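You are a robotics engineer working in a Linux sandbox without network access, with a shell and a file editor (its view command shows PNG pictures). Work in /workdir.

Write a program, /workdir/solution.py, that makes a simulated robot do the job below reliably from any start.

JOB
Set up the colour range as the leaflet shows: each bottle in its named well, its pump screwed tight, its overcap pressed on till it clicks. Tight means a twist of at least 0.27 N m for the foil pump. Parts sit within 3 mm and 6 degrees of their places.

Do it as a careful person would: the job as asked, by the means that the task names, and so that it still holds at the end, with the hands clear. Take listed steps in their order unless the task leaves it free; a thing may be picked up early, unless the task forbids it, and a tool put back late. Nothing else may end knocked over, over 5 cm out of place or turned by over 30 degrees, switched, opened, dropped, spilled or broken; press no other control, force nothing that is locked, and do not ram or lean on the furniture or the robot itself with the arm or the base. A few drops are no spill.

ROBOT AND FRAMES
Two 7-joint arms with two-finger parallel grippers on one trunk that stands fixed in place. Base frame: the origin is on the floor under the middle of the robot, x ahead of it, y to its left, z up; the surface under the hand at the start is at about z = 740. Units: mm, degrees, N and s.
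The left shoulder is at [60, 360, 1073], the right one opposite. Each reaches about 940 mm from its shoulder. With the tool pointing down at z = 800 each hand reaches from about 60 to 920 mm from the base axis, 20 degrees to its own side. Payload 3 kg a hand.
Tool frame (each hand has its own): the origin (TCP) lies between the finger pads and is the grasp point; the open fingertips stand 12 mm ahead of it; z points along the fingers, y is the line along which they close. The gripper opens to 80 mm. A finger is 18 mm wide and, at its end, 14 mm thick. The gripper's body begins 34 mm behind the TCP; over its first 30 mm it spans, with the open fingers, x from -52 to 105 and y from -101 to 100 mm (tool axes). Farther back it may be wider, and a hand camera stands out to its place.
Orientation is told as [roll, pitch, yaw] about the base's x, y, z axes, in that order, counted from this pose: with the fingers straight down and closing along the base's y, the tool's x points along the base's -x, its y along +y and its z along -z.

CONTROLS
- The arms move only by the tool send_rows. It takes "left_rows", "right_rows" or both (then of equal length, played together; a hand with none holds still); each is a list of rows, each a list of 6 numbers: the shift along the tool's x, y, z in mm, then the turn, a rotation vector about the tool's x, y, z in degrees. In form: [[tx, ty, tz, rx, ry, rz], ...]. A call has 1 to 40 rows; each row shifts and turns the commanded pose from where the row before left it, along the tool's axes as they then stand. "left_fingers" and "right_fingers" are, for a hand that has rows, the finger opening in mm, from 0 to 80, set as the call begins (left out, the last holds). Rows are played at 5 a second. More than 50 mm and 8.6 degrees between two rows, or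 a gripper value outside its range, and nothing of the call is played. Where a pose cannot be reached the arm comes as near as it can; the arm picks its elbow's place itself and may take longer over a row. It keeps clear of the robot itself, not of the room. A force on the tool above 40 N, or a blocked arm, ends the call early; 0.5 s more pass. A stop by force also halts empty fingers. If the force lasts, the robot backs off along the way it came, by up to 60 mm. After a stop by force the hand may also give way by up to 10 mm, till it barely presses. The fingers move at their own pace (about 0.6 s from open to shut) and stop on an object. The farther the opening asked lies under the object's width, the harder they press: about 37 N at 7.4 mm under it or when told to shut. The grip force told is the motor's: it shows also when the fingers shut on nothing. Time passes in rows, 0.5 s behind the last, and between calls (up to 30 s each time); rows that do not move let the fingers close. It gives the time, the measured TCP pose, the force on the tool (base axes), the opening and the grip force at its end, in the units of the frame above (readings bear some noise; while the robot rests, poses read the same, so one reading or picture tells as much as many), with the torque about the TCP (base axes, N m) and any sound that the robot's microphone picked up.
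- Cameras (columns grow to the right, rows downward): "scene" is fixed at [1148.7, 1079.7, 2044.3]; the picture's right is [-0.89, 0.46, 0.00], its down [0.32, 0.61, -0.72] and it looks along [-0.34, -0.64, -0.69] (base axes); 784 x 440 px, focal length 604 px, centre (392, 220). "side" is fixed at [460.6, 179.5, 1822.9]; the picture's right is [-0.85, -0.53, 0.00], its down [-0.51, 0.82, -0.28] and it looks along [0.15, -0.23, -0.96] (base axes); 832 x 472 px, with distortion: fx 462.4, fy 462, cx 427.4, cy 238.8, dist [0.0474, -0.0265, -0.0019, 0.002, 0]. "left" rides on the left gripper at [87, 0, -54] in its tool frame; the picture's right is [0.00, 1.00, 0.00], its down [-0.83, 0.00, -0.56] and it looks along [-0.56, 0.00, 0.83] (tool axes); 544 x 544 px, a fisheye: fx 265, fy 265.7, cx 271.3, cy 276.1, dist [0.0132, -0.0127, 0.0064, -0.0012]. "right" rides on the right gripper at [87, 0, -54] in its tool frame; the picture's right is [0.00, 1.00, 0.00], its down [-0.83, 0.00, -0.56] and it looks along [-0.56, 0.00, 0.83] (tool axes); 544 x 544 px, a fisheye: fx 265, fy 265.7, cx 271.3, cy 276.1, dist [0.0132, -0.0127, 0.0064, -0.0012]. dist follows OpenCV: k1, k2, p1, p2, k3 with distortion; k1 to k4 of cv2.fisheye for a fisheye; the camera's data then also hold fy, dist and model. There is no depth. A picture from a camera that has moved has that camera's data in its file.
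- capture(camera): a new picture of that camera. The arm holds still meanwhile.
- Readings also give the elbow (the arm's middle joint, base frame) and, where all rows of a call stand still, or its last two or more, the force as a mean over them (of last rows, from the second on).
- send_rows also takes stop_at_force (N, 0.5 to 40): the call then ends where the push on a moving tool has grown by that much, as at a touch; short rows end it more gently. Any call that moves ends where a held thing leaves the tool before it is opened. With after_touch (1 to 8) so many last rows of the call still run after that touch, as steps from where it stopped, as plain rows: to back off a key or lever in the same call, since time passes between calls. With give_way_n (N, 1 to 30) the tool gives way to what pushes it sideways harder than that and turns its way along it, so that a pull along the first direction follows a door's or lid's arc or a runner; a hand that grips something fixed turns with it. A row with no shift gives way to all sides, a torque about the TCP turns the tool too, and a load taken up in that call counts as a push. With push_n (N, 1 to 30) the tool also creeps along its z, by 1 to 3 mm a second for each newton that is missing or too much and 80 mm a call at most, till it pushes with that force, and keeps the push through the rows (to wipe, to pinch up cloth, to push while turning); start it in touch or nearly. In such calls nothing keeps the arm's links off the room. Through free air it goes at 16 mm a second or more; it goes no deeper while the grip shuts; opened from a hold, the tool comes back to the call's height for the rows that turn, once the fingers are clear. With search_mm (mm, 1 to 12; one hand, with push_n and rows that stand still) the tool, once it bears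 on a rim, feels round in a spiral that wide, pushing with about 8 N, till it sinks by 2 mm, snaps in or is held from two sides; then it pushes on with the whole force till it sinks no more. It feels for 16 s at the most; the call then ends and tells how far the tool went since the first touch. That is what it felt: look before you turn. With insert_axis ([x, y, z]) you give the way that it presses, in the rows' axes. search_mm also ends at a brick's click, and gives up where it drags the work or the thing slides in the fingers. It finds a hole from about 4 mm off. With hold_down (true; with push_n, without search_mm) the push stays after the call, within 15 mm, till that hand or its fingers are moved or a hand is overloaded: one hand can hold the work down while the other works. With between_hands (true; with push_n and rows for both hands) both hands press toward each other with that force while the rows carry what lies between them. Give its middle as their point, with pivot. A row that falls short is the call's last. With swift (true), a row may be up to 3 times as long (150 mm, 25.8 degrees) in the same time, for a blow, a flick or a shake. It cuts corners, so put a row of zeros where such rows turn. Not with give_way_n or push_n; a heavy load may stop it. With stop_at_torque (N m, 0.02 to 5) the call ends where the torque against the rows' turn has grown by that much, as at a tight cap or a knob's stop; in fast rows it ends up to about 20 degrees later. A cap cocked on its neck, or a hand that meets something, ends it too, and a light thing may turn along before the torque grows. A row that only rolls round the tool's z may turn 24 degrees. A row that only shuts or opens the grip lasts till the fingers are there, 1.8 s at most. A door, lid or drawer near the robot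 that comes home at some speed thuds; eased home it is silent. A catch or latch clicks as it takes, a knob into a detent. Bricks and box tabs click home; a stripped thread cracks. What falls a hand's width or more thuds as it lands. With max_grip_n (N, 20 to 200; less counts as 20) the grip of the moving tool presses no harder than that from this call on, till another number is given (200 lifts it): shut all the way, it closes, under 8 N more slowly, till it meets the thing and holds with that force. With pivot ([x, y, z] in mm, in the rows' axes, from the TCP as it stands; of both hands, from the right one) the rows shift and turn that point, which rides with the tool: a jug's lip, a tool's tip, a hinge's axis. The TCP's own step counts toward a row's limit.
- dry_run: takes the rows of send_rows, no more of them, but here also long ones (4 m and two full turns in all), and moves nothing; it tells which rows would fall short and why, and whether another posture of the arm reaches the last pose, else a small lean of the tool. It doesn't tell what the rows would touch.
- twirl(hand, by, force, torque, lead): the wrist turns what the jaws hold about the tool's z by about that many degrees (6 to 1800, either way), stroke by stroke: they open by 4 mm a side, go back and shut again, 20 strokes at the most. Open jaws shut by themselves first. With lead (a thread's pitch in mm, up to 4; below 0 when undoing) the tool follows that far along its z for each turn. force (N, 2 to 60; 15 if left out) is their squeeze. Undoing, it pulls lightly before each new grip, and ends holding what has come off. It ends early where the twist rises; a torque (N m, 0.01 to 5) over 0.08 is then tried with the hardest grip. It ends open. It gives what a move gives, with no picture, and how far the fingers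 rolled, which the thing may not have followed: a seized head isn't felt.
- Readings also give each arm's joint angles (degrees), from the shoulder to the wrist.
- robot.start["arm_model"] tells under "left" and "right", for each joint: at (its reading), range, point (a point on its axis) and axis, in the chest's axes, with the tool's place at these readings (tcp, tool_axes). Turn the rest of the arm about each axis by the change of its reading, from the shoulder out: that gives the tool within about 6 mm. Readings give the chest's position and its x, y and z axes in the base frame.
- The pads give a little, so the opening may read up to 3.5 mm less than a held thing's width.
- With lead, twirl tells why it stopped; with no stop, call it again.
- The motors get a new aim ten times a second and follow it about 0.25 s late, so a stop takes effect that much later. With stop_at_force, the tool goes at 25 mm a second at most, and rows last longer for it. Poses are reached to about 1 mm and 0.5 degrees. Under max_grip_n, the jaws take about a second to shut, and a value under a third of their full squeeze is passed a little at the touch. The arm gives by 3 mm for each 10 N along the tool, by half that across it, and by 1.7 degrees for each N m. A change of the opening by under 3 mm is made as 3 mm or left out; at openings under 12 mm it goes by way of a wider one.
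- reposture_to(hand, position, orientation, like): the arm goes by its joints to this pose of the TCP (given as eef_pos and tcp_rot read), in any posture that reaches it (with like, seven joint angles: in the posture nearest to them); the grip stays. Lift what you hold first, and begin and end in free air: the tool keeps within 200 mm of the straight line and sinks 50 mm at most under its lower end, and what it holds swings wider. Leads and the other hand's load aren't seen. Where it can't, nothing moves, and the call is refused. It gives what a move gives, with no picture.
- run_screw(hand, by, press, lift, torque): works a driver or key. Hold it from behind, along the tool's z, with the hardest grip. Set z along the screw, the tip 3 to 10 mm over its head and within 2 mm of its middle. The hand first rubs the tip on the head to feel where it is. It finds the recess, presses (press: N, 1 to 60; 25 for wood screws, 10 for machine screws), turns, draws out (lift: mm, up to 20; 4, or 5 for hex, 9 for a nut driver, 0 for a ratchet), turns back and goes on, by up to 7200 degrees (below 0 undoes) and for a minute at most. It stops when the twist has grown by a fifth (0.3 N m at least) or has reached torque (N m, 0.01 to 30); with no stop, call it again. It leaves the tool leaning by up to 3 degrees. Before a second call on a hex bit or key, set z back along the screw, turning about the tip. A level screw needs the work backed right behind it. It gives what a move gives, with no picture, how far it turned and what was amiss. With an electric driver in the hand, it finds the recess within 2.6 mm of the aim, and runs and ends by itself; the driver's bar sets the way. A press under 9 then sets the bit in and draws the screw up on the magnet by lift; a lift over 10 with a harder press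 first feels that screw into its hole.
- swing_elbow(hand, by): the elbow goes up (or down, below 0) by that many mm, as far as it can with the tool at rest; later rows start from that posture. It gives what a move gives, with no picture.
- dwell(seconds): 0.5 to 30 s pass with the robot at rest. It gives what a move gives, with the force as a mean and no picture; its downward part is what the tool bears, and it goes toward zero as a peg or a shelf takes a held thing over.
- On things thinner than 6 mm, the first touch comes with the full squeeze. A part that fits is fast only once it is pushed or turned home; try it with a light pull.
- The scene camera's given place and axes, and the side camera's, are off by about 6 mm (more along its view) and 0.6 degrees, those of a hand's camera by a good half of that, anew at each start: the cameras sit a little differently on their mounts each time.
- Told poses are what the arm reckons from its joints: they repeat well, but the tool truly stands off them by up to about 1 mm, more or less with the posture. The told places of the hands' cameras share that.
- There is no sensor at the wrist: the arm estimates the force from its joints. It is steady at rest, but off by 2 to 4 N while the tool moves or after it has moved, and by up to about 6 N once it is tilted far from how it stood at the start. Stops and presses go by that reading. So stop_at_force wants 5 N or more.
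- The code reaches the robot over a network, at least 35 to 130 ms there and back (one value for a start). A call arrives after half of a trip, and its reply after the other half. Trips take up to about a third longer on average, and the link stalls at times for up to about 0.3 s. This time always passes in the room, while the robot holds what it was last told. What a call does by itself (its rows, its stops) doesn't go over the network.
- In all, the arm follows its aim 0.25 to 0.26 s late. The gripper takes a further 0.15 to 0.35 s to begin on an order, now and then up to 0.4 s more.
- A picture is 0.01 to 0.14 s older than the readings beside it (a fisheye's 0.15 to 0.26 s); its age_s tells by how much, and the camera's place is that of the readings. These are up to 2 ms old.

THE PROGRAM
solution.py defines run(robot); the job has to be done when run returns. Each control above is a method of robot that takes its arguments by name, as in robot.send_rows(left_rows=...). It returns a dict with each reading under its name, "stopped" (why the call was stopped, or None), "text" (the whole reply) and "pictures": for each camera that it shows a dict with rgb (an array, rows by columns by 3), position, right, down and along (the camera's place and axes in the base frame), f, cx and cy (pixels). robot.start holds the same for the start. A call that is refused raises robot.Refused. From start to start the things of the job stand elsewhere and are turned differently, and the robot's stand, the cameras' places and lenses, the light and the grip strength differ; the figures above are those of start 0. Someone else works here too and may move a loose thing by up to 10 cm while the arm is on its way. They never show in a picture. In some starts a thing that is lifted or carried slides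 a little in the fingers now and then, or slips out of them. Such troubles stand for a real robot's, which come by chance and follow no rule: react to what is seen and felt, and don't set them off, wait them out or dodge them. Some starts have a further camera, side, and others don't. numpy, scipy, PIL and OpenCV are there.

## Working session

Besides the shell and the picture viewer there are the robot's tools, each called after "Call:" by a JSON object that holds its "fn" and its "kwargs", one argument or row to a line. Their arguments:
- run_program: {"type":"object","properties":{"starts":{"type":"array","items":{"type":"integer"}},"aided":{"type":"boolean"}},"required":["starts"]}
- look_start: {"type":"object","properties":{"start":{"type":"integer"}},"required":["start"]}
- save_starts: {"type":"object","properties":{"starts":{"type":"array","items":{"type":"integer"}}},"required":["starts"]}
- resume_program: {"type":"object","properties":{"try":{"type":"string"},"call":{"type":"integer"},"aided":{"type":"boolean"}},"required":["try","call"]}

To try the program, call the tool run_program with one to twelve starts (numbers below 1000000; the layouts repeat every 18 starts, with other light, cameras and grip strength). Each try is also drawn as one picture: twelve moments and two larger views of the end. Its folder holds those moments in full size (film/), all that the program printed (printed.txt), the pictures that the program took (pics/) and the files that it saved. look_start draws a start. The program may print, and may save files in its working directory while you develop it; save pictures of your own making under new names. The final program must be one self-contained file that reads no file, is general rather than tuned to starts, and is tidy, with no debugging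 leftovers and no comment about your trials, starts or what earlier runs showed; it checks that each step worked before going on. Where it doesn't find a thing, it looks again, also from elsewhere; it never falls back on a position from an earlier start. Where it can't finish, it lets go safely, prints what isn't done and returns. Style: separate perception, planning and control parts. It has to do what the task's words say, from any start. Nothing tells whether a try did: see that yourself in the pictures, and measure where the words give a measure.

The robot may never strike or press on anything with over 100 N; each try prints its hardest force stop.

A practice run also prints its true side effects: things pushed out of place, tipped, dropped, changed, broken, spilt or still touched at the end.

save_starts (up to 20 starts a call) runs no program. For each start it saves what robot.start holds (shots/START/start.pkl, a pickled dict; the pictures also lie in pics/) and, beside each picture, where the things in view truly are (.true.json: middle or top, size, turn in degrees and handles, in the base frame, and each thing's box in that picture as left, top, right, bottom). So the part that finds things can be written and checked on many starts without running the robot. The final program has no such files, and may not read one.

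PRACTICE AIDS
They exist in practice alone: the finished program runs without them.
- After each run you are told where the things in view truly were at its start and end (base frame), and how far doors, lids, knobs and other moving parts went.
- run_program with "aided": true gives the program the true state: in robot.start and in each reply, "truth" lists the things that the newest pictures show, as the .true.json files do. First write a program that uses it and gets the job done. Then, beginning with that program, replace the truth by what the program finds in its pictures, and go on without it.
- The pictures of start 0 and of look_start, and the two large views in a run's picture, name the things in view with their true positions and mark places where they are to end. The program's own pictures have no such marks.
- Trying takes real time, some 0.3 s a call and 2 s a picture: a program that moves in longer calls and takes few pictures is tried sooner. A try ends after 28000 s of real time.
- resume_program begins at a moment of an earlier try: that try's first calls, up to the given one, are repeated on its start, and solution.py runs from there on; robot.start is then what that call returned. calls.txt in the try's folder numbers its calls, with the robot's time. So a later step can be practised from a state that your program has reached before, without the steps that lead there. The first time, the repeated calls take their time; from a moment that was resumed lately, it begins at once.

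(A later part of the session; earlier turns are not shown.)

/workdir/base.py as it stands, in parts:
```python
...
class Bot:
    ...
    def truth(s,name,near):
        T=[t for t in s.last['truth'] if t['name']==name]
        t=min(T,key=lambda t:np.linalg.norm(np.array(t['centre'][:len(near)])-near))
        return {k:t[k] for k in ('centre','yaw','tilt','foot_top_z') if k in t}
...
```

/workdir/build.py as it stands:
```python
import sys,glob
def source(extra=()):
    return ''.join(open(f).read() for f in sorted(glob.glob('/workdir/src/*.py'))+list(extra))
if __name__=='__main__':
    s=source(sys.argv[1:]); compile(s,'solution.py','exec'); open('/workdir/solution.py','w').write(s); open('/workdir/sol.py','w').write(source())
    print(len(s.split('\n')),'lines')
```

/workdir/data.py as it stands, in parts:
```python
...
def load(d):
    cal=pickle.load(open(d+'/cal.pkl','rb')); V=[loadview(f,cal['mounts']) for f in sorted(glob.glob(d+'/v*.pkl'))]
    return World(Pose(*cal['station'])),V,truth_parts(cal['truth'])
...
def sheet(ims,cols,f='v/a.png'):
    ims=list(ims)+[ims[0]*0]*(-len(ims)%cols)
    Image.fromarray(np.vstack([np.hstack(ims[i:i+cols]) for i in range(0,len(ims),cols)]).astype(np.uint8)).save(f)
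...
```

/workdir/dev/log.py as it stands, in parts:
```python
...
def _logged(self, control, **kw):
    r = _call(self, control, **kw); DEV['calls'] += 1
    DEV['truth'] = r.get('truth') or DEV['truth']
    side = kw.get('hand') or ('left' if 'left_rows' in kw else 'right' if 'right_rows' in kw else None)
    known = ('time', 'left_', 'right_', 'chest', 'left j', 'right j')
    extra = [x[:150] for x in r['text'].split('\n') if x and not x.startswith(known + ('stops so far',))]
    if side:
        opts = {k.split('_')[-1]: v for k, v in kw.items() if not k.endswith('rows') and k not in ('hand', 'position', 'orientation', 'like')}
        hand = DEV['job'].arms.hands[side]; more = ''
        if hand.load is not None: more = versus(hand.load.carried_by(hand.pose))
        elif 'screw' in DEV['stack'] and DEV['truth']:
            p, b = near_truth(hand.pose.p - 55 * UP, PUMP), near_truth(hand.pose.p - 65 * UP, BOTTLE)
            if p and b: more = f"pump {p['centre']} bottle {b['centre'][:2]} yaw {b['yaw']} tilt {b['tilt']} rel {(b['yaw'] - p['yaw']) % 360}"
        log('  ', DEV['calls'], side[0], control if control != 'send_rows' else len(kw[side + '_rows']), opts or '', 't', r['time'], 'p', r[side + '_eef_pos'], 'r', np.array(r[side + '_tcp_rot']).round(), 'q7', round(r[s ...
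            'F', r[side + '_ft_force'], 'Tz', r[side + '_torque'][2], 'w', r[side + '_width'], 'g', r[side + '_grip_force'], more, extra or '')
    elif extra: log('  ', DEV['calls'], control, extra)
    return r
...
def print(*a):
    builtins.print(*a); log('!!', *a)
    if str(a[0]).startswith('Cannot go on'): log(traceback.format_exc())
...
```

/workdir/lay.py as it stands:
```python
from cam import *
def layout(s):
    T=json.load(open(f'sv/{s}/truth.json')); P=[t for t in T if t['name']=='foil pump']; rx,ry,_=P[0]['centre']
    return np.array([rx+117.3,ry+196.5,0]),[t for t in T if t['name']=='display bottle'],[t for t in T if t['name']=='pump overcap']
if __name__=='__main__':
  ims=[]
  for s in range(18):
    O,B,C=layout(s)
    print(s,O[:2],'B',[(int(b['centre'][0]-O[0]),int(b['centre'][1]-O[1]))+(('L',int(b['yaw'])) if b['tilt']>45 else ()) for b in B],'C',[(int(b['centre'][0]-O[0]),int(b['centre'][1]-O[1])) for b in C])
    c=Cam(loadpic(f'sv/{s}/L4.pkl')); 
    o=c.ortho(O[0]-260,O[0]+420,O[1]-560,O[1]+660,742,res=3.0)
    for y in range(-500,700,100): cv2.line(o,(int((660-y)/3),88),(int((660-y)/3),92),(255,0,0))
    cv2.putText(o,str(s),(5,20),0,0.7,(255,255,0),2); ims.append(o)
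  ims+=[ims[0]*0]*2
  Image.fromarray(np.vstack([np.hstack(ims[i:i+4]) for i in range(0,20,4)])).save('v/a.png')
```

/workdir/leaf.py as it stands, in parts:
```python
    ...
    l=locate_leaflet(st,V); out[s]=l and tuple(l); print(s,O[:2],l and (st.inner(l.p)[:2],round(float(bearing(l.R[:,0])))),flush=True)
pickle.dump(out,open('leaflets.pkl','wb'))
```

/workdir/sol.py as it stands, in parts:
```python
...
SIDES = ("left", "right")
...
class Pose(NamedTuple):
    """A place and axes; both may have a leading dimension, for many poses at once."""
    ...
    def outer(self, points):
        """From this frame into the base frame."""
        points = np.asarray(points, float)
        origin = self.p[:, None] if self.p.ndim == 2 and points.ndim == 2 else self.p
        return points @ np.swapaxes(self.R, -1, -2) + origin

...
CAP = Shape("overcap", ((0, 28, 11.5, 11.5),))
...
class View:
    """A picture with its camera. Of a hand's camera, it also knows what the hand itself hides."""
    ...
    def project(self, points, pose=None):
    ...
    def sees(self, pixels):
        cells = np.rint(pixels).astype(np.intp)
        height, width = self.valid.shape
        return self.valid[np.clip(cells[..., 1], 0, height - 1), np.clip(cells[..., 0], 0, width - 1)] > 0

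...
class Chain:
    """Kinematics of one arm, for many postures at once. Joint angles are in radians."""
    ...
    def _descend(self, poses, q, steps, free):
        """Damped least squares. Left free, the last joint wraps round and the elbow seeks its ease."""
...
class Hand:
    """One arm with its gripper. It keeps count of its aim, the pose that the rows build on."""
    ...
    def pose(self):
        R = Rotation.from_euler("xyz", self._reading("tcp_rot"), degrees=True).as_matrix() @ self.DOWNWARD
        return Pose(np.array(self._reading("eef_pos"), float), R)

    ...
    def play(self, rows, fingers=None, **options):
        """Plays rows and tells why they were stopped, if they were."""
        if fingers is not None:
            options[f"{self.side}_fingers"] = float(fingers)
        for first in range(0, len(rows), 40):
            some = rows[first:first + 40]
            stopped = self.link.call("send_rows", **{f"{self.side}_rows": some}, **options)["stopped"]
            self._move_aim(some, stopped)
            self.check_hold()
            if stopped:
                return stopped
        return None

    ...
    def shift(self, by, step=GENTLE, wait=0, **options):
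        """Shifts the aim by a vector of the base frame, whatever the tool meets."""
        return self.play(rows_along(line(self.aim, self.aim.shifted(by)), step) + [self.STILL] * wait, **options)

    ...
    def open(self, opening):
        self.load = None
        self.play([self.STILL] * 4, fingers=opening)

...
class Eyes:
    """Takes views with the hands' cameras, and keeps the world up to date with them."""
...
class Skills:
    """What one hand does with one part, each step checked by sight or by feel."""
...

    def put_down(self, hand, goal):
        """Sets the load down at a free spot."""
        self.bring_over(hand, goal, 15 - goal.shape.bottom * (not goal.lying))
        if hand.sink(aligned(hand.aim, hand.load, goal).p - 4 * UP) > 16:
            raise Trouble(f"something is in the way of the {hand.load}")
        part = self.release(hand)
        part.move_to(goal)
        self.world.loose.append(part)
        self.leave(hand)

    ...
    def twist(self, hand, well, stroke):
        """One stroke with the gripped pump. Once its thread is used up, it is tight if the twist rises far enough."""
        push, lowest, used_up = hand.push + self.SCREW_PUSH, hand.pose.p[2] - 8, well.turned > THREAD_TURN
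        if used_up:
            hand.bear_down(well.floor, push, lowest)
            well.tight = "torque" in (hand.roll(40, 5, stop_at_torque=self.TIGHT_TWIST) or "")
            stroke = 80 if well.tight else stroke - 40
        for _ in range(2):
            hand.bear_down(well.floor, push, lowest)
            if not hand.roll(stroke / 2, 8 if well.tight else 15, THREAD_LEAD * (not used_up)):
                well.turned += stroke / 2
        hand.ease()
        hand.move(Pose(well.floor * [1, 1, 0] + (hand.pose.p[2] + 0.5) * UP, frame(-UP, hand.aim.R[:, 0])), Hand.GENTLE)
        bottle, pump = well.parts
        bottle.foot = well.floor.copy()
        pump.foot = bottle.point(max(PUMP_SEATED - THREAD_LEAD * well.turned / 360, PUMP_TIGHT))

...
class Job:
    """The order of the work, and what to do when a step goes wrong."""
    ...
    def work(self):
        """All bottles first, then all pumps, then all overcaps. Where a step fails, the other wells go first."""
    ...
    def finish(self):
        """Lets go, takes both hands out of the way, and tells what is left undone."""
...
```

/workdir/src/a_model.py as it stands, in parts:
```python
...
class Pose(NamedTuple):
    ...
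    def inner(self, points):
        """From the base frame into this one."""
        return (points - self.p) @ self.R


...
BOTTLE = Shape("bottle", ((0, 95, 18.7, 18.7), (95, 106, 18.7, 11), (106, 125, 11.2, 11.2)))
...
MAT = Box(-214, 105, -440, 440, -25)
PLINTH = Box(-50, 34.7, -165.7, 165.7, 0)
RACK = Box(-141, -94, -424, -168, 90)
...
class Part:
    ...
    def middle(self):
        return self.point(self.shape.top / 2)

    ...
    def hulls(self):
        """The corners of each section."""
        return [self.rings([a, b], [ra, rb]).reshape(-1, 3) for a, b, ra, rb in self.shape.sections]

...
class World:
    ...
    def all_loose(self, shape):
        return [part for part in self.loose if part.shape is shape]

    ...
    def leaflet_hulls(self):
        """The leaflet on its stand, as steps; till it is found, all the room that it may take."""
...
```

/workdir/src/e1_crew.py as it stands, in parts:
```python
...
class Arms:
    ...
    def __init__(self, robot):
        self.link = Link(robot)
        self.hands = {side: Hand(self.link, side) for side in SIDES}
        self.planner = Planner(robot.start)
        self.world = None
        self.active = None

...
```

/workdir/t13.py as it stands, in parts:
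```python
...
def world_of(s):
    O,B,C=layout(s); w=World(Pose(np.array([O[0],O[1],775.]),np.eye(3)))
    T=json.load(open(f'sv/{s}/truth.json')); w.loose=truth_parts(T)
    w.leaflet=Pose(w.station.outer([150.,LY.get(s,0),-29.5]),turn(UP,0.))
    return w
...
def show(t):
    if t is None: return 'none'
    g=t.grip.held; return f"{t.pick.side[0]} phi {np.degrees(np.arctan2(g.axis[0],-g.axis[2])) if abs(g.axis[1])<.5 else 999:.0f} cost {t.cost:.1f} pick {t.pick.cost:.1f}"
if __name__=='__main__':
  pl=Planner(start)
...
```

```bash
cd /workdir && cat > jobsim.py <<'EOF'
"""kinematic dry run of the whole job: planning + routes + code paths, no pictures"""
import sol,sys,time,pickle,traceback,copy
from sol import *
import t13
np.set_printoptions(precision=1,suppress=True,linewidth=200)
LEAF=pickle.load(open('leaflets.pkl','rb'))
class Fake:
    class Refused(Exception): pass
    def __init__(s):
        s.start=dict(t13.start); s.r=dict(s.start); s.r['text']=''; s.r['stopped']=None; s.ch={k:Chain(s.start,k) for k in SIDES}; s.rows=0; s.calls=0; s.bad=0
        for c in s.ch.values(): c.low=c.low-c.MARGIN; c.high=c.high+c.MARGIN
        s.pose={k:Pose(np.array(s.r[k+'_eef_pos']),Rotation.from_euler('xyz',s.r[k+'_tcp_rot'],degrees=True).as_matrix()@Hand.DOWNWARD) for k in SIDES}
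    def setp(s,k,p,R,q):
        s.pose[k]=Pose(p,R); s.r=dict(s.r); s.r[k+'_eef_pos']=p.tolist(); s.r[k+'_tcp_rot']=Rotation.from_matrix(R@Hand.DOWNWARD).as_euler('xyz',degrees=True).tolist(); s.r[k+'_joint angles']=np.degrees(q).tolist()
    def send_rows(s,**kw):
        k='left' if 'left_rows' in kw else 'right'; p,R=s.pose[k]; q=np.radians(s.r[k+'_joint angles']); s.calls+=1
        for row in kw[k+'_rows']:
            row=np.array(row); assert np.linalg.norm(row[:3])<=50 and np.linalg.norm(row[3:])<=(24 if abs(row[:5]).max()<1e-9 or abs(row[3:5]).max()<1e-9 else 8.6),row
            p,R=p+R@row[:3],R@Rotation.from_rotvec(row[3:],degrees=True).as_matrix(); s.rows+=1
            if abs(row).max()>0:
                qq,m=s.ch[k]._descend(Pose(p[None],R[None]),q[None],6,False); q=qq[0]
                if m[0]>3: s.bad+=1
        s.setp(k,p,R,q); s.r['stopped']='torque' if 'stop_at_torque' in kw else None
        if k+'_fingers' in kw: s.r[k+'_width']=kw[k+'_fingers']; s.r[k+'_grip_force']=0
        return s.r
    def dwell(s,**kw): return s.r
    def dry_run(s,**kw): return {'text':''}
    def reposture_to(s,hand,position,orientation,like):
        s.setp(hand,np.array(position),Rotation.from_euler('xyz',orientation,degrees=True).as_matrix()@Hand.DOWNWARD,np.radians(like)); OUT.append('RP'); return s.r
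OUT=[]
def sink(self,point):
    self.shift(point-self.aim.p); return 3.0 if sys._getframe(1).f_code.co_name in('lower','press','put_down') else 0.
Hand.sink=sink
def shut(self,*l):
    f=sys._getframe(1).f_locals; r=self.link.readings; r[self.side+'_width']=f['grip'].width if 'grip' in f else 27.; r[self.side+'_grip_force']=20
Hand.shut=shut
def bear(self,*a): self.link.snaps+=1
Hand.bear_down=bear
Eyes.view=lambda s,h:1; Eyes.confirm=lambda *a:None; Eyes.measure=lambda *a:True; Eyes.check_grip=lambda *a:None
sol.foot_is_open=lambda c,v:1.0 if len(v)>1 else 0.
_pick=Skills.pick
def pick(self,t):
    OUT.append(f"{t.part.shape.name[0]}{'*' if 'lay_aside' in [f.name for f in traceback.extract_stack()] else ''}[{t13.show(t).replace('phi ','').replace('cost ','').split(' pick')[0]}]"); return _pick(self,t)
Skills.pick=pick
sol.print=lambda *a:OUT.append('!!'+str(a[0]))
for s in map(int,sys.argv[1:]):
    OUT.clear(); t0=time.time(); f=Fake(); job=Job(f); w=t13.world_of(s)
    l=LEAF.get(s) if isinstance(LEAF,dict) else LEAF[s]
    w.leaflet=Pose(*l) if l is not None else Pose(w.station.outer([140.,0,-29.5]),np.eye(3))
    for p in w.loose: p.oriented=p.shape is not CAP
    job.eyes.get_bearings=lambda: setattr(job.arms,'world',w)
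    try: job.work(); job.finish()
    except Exception: traceback.print_exc()
    print(s,' '.join(OUT),'rows',f.rows,'calls',f.calls,'bad',f.bad,'t',round(time.time()-t0),flush=True)
EOF
python -c "
import pickle;l=pickle.load(open('leaflets.pkl','rb'));print(type(l));print(list(l.items())[:2] if isinstance(l,dict) else l[:2])"; python -m pyflakes sol.py 2>&1 | head; timeout 550 python jobsim.py 7
```

```text
<class 'dict'>
[(0, (array([902.55625,  14.74375, 745.5    ]), array([[ 0.9999259 ,  0.01217337,  0.        ],
       [-0.01217337,  0.9999259 ,  0.        ],
       [ 0.        ,  0.        ,  1.        ]]))), (1, None)]
python3.13: No module named pyflakes
7  rows 0 calls 0 bad 0 t 0Traceback (most recent call last):
  File "/workdir/jobsim.py", line 52, in <module>
    try: job.work(); job.finish()
         ~~~~~~~~^^
  File "/workdir/sol.py", line 2005, in work
    self.free_hand()
    ~~~~~~~~~~~~~~^^
  File "/workdir/sol.py", line 2014, in free_hand
    hand = self.arms.hands[self.arms.active]
           ~~~~~~~~~~~~~~~^^^^^^^^^^^^^^^^^^
KeyError: None
```

```bash
cd /workdir && sed -i 's/        self.active = None/        self.active = "left"/' src/e1_crew.py && python build.py dev/log.py && (timeout 570 python jobsim.py 7 0 1 2 3 4 5 6 8 > v/js_a.txt 2>&1 & timeout 570 python jobsim.py 9 10 11 12 13 14 15 16 17 > v/js_b.txt 2>&1; wait); cat v/js_a.txt v/js_b.txt
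```

```text
2252 lines
7 o*[l -75 5.1] b[r 0 0.2] b[l 0 0.2] b[r -15 0.6] b[r 0 0.1] b[l 0 0.6] p[l 0 1.8] p[l 0 2.1] p[r 0 2.9] p[r 0 2.7] RP p[r 0 2.8] o[l -68 1.9] o[l -45 3.7] o[r -52 8.8] RP o[r -45 1.6] o*[l 999 8.5] o[r -45 1.6] !!The colour range is set up. rows 2842 calls 399 bad 0 t 27
0 b*[l 0 0.4] o*[l 999 14.6] b*[l 15 0.5] b*[l 0 0.2] b*[l 0 0.4] b[l 0 0.1] b*[l 0 0.3] b[l 0 0.4] b[l -15 0.5] b[r -15 0.5] b[r 0 0.1] p[l -15 5.7] p[r 15 5.7] p[r 0 2.4] p[r 0 1.9] RP p[r 0 1.8] o[l -52 2.0] o[r -45 3.3] o[l -45 3.4] o[l 75 5.8] !!no overcap can be brought to the clear well; trying anew !!no overcap can be brought to the clear well; trying anew !!no overcap can be brought to the clear well; trying anew !!no overcap can be brought to the clear well; trying anew !!no overcap can be brought to the clear well; trying anew !!Not done: the clear well has no clicked overcap. rows 2944 calls 428 bad 0 t 68
1 b[l -15 0.5] b[l -15 0.4] b[r 30 0.7] b[r -30 0.8] b*[l 60 1.8] b[r 0 0.2] p[r 0 5.1] p[r 0 1.9] RP p[r 0 1.8] p[r 0 1.8] p[r 0 1.8] RP RP o[l -68 1.9] o[r -45 1.7] o[l -45 3.5] o[l -52 5.0] o*[l 105 6.6] o[r -52 1.9] RP !!The colour range is set up. rows 2903 calls 401 bad 0 t 23
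/workdir/sol.py:1340: UserWarning: Gimbal lock detected. Setting third angle to zero since it is not possible to uniquely determine all angles.
  self.readings = getattr(self.robot, control)(**arguments)
2 o*[l 999 15.0] b[l 0 0.3] b[l -15 0.5] b[r -15 0.5] b[l -30 1.0] b[l -30 1.4] p[l -15 5.7] p[r 15 5.7] p[r 0 2.4] p[r 0 1.9] RP p[r 0 1.8] RP o[l -60 1.7] o[l 68 5.3] o[r -45 2.1] o[l -45 3.7] o[r 90 2.4] !!The colour range is set up. rows 2648 calls 385 bad 0 t 18
3 b[l 0 0.3] b[r 0 0.2] b[r 0 0.2] b[r 0 0.2] b[l 15 1.0] p[r 0 2.9] p[r 0 2.7] p[r 0 2.3] RP p[r 0 2.0] p[r 0 2.8] RP o[r 90 2.1] o[l -45 4.8] RP o[l 75 11.8] o[r -45 3.3] o*[l 999 7.2] o[r 60 2.2] RP !!The colour range is set up. rows 2565 calls 384 bad 0 t 21
/workdir/sol.py:1582: UserWarning: Gimbal lock detected. Setting third angle to zero since it is not possible to uniquely determine all angles.
  self.straighten(hand)
4 b[l 0 0.1] b[l 60 1.9] b[r 0 0.1] b[r 0 0.1] b[r 0 0.3] p[l 0 1.8] p[r 0 2.0] p[r 0 1.9] RP p[r 0 1.8] p[r 0 1.8] o[l -52 2.0] o[l -45 3.6] o[l 90 11.5] RP o*[r 120 5.8] o[r -45 1.7] o*[r 999 6.9] o[r -45 2.3] !!The colour range is set up. rows 2779 calls 393 bad 0 t 26
5 b[l 0 0.1] b[l 0 0.1] b[r 0 0.2] !!no bottle can be brought to the amber well; trying anew b[l 30 0.9] !!no bottle can be brought to the amber well; trying anew !!no bottle can be brought to the amber well; trying anew !!no bottle can be brought to the amber well; trying anew !!no bottle can be brought to the amber well; trying anew p[l 15 5.5] p[r 0 2.0] p[r 0 1.9] RP p[r 0 1.8] o[l -45 1.6] o[r -45 2.1] RP o[l 60 2.2] o[l -45 1.4] !!Not done: the amber well has no bottle. rows 2201 calls 306 bad 0 t 23
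6 b[l 0 0.2] b[r -15 0.5] b[l -15 0.6] b[r -15 0.5] b[l -30 0.8] p[r 0 2.1] p[r 0 2.0] RP p[r 0 1.9] p[r 0 1.8] p[r 0 1.8] RP o[l -45 1.9] o[l -45 3.4] o[l 75 4.9] RP o[l 75 5.6] o[r -90 4.3] !!The colour range is set up. rows 2637 calls 373 bad 0 t 15
8 o*[l 120 12.7] o*[l -90 4.9] b[r 0 0.2] b[l 0 0.2] b[l 0 0.2] b[l 30 0.9] b[r 0 0.1] p[l 0 1.7] p[l 0 1.8] p[l 0 2.1] p[r 0 2.9] p[r 0 2.9] RP o[r -45 1.6] o[l -45 3.4] o[l 60 4.6] o[l 75 5.1] o[r -52 3.3] !!The colour range is set up. rows 2760 calls 399 bad 0 t 23
9 o*[l 999 14.7] b[r -15 0.4] b[r 0 0.2] b[r 0 0.2] b[l -15 0.7] b[r 0 0.3] p[r 0 1.9] p[r 0 1.9] RP p[r 0 1.8] p[r 0 1.7] p[r 0 1.7] o[l -75 2.0] o[l 60 3.7] o[l 68 3.8] o[l -45 4.0] o*[r 999 7.0] o[r -52 2.0] !!The colour range is set up. rows 2724 calls 395 bad 0 t 26
10 b[r 0 0.2] b[l 0 0.2] b[l 0 0.2] b[l -15 0.4] b[l -45 3.1] p[r 0 2.0] p[r 0 1.9] RP p[r 0 1.8] p[r 0 1.8] p[r 0 1.8] o[l -45 1.6] o[l -45 3.4] o[l 60 3.6] o[l -45 5.5] o*[r 999 9.6] o[r -45 1.7] RP !!The colour range is set up. rows 2669 calls 382 bad 0 t 21
/workdir/sol.py:1340: UserWarning: Gimbal lock detected. Setting third angle to zero since it is not possible to uniquely determine all angles.
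  self.readings = getattr(self.robot, control)(**arguments)
11 b[l 0 0.1] b[l 0 0.1] b[l 60 2.0] b[l 0 0.3] b[l 0 0.5] p[l 0 1.8] p[l 0 2.1] RP p[r 0 2.9] p[r 0 2.7] RP p[r 0 2.8] o[r 60 1.8] o[r -45 2.1] o[l 90 10.4] o[l 60 3.9] o[r -68 3.1] !!The colour range is set up. rows 2473 calls 369 bad 0 t 15
12 b[r 0 0.1] b[l 0 0.2] b[r 0 0.1] b[l 15 0.9] b[l -15 0.8] p[l 0 1.8] p[r 0 2.0] p[r 0 1.9] RP p[r 0 1.8] p[r 0 1.8] o[l -75 2.0] o[r -45 3.0] RP o[l 60 4.1] o[l 60 5.1] o[l 75 3.1] !!The colour range is set up. rows 2673 calls 374 bad 0 t 15
/workdir/sol.py:1582: UserWarning: Gimbal lock detected. Setting third angle to zero since it is not possible to uniquely determine all angles.
  self.straighten(hand)
13 b[l 0 0.2] b[l 0 0.4] b[l 0 0.1] b[l -15 0.5] b[r 0 0.4] p[r 0 2.9] p[r 0 2.7] p[r 0 2.3] RP p[r 0 2.0] p[r 0 2.8] RP o[l -45 1.7] o[r -45 1.8] o[r -45 3.5] o[l 90 10.3] RP o*[r 135 5.5] o[l 60 1.9] !!The colour range is set up. rows 2641 calls 385 bad 0 t 20
14 o*[r 999 14.6] b[l 0 0.1] b[l 15 0.7] b[r 0 0.2] b[l 0 0.4] !!no bottle can be brought to the clear well; trying anew !!no bottle can be brought to the clear well; trying anew !!no bottle can be brought to the clear well; trying anew !!no bottle can be brought to the clear well; trying anew !!no bottle can be brought to the clear well; trying anew p[l 0 1.8] p[l 0 2.1] p[r 0 2.9] p[r 0 2.7] RP o[l -60 1.7] RP o[r -45 3.1] RP o[r -45 3.4] o[l 60 2.2] !!Not done: the clear well has no bottle. rows 2211 calls 319 bad 0 t 27
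15 b[l 0 0.3] b[l 0 0.2] b[r 0 0.1] b[l -15 0.7] RP b[r 0 0.2] p[l 15 5.5] p[r 0 2.0] p[r 0 1.9] RP p[r 0 1.8] p[r 0 1.8] o[l -60 2.1] o[r -45 1.5] o[r -45 3.0] o[l -45 3.9] o[r -90 2.4] RP !!The colour range is set up. rows 2697 calls 375 bad 0 t 15
16 b[l 0 0.1] b[r 0 0.2] b[r 0 0.2] b[l 0 0.4] !!no bottle can be brought to the clear well; trying anew !!no bottle can be brought to the clear well; trying anew !!no bottle can be brought to the clear well; trying anew !!no bottle can be brought to the clear well; trying anew !!no bottle can be brought to the clear well; trying anew p[l 0 1.8] p[r 0 2.0] p[r 0 1.9] RP p[r 0 1.8] o[l 90 2.1] o*[l -75 4.3] o[r -45 2.3] RP o*[l 105 4.8] o[r -45 1.8] RP o*[l 999 15.9] o[r -45 1.6] !!Not done: the clear well has no bottle. rows 2436 calls 340 bad 0 t 49
17 b[r 0 0.1] b[l 0 0.2] b[l 0 0.3] b[l 0 0.2] b[r 0 0.3] p[r 0 5.6] p[r 0 5.2] RP p[r 0 4.4] p[r 0 3.5] p[r 0 5.5] RP o[l -45 1.7] RP o[r -45 2.3] o[l 60 3.6] RP o[r -75 5.8] RP o*[l 999 7.0] o[r -45 1.8] RP !!The colour range is set up. rows 2697 calls 387 bad 0 t 22
```

```bash
cd /workdir && cat > t18.py <<'EOF'
from t13 import *
LEAF=pickle.load(open('leaflets.pkl','rb'))
def W(s):
    w=world_of(s); l=LEAF.get(s); w.leaflet=Pose(*l) if l is not None else Pose(w.station.outer([140.,0,-29.5]),np.eye(3)); return w
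def draw(w,title=''):
    im=np.full((520,860,3),255,np.uint8)
    px=lambda P:np.round(np.c_[500-w.station.inner(P)[:,1],290-w.station.inner(P)[:,0]]).astype(np.int32)
    for h,c in [(w.station.outer(MAT.corners),(225,225,225))]+[(h,(200,220,255)) for h in w.leaflet_hulls()]+[(w.station.outer(b.corners),(170,170,170)) for b in (PLINTH,RACK)]: cv2.fillConvexPoly(im,cv2.convexHull(px(h)),c)
    for p in w.parts:
        for h in p.hulls(): cv2.fillConvexPoly(im,cv2.convexHull(px(h)),{'bottle':(200,60,60),'pump':(60,60,200),'overcap':(0,150,0)}[p.shape.name])
        if p.colour: cv2.putText(im,p.colour,tuple(px(p.middle[None])[0].tolist()),0,0.5,(0,0,0),1)
        if p.shape is CAP: cv2.circle(im,tuple(px(p.foot[None])[0].tolist()),3,(0,0,0),-1)
    cv2.putText(im,f'{title} {w.station.p[:2]}',(5,20),0,0.7,(0,0,0),2); return im
if __name__=='__main__':
    sheet([draw(W(s),s) for s in map(int,sys.argv[1:])],2)
EOF
python t18.py 0 5 14 16
```

```text
(no output)
```

View /workdir/v/a.png

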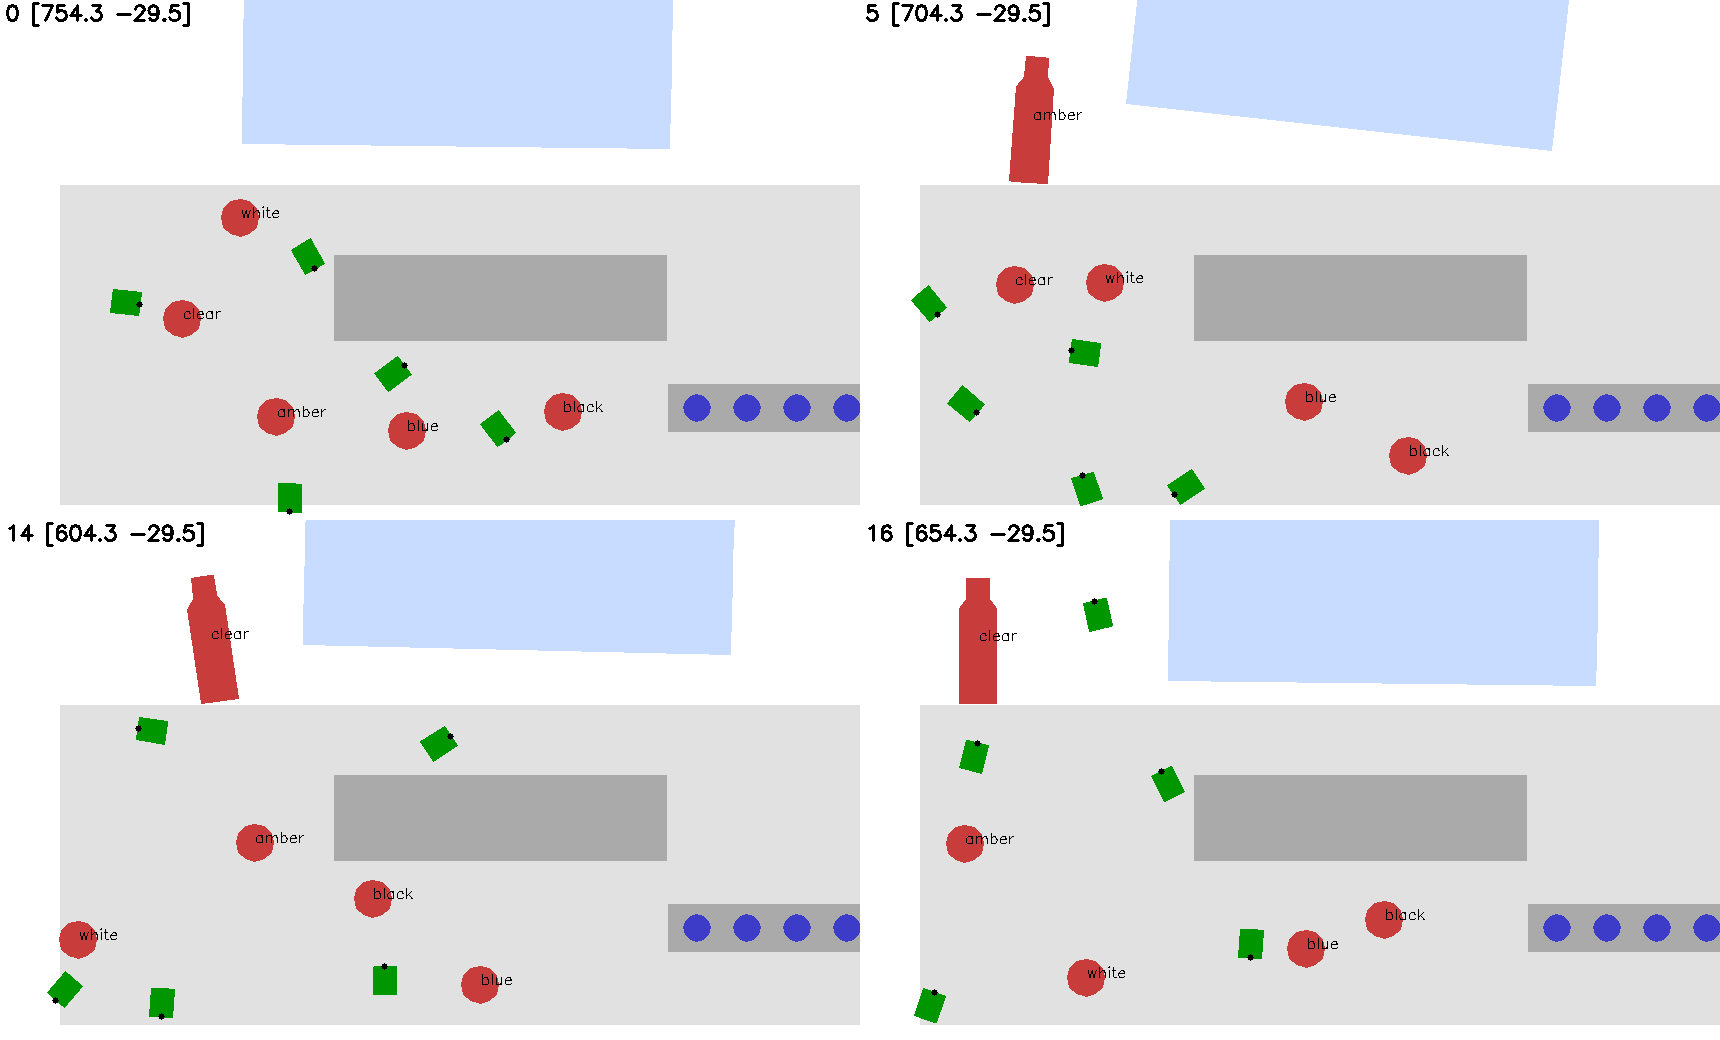

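```bash
cd /workdir && ls runs | tr '\n' ' '; python - <<'EOF'
from t18 import *
for s in (1,4,5,10,11,14,16):
    T=json.load(open(f'sv/{s}/truth.json'))
    O=layout(s)[0]
    print(s,O[:2],[(np.array(t['centre'])-O,t['yaw'],t['tilt']) for t in T if t['name']=='display bottle' and t['tilt']>45],[p.axis for p in world_of(s).all_loose(BOTTLE) if p.lying])
print(T[0])
EOF
ls sv/5
```

```text
002_start0 003_start0 003_start1 003_start2 003_start3 003_start4 003_start5 003_start6 003_start7 003_start8 004_start10 004_start11 004_start12 004_start13 004_start14 004_start15 004_start16 004_start17 004_start9 005_start12 005_start7 006_start7 007_start12 008_start7 009_start7 010_start7 011_start7 012_start7 013_start7 014_start7 015_start7 016_start7 017_start7 018_start0 019_start18 019_start19 019_start20 019_start21 019_start22 019_start23 019_start24 019_start25 019_start26 020_start7 021_start4 022_start7 023_start7 024_start7 025_start7 026_start7 027_start7 028_start0 028_start4 028_start7 029_start7 1 [ 754.3 -129.5] [(array([-75.3, 513.5, 758. ]), -179.0, 90)] [array([-0.,  1.,  0.])]
4 [654.3 -29.5] [(array([-90.3, 502.5, 758. ]), 0.0, 90)] [array([0., 1., 0.])]
5 [704.3 -29.5] [(array([170.7, 327.5, 758. ]), 86.0, 90)] [array([ 1. , -0.1,  0. ])]
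10 [654.3 -79.5] [(array([ 40.7, 503.5, 759. ]), -10.0, 90)] [array([0.2, 1. , 0. ])]
11 [604.3 -29.5] [(array([-145.3,  501.5,  758. ]), 180.0, 90)] [array([0., 1., 0.])]
14 [604.3 -29.5] [(array([171.7, 289.5, 759. ]), 98.0, 90)] [array([1. , 0.1, 0. ])]
16 [654.3 -29.5] [(array([169.7, 382.5, 758. ]), -90.0, 90)] [array([1., 0., 0.])]
{'name': 'display bottle', 'centre': [545.0, -53.0, 812.0], 'size': [38.0, 38.0, 125.0], 'yaw': 30.0, 'tilt': 0, 'foot_top_z': [750.0, 875.0]}
L0.pkl
L0.png
L1.pkl
L1.png
L2.pkl
L2.png
L3.pkl
L3.png
L4.pkl
L4.png
L5.pkl
L5.png
L6.pkl
L6.png
L7.pkl
L7.png
L8.pkl
L8.png
R0.pkl
R0.png
R1.pkl
R1.png
R2.pkl
R2.png
R3.pkl
R3.png
calls.txt
film
film.png
pics
printed.txt
solution.py
truth.json
truth_end.json
```

```bash
cd /workdir && cat > t19.py <<'EOF'
from t18 import *
ims=[]
for s in (1,4,5,10,11,14,16):
    w=W(s); b=[p for p in w.all_loose(BOTTLE) if p.lying][0]
    V=[]
    for f in sorted(glob.glob(f'sv/{s}/L*.pkl')):
        r=pickle.load(open(f,'rb'))
        if 'rgb' not in r: r['rgb']=np.array(Image.open(f[:-4]+'.png'))
        V.append(View(r))
    V=[v for v in V if v.sees(v.project(b.middle))]
    v=min(V,key=lambda v:np.linalg.norm(v.pose.p-b.middle))
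    x,y=np.meshgrid(np.linspace(110,-110,330),np.linspace(110,-110,330),indexing='ij')
    im=cv2.remap(v.rgb,v.project(b.middle+np.stack([x,y,0*x],-1)).astype(np.float32),None,cv2.INTER_CUBIC); cv2.putText(im,str(s),(5,25),0,0.9,(255,0,0),2); ims.append(im)
sheet(ims,4)
EOF
python t19.py
```

```text
(no output)
```

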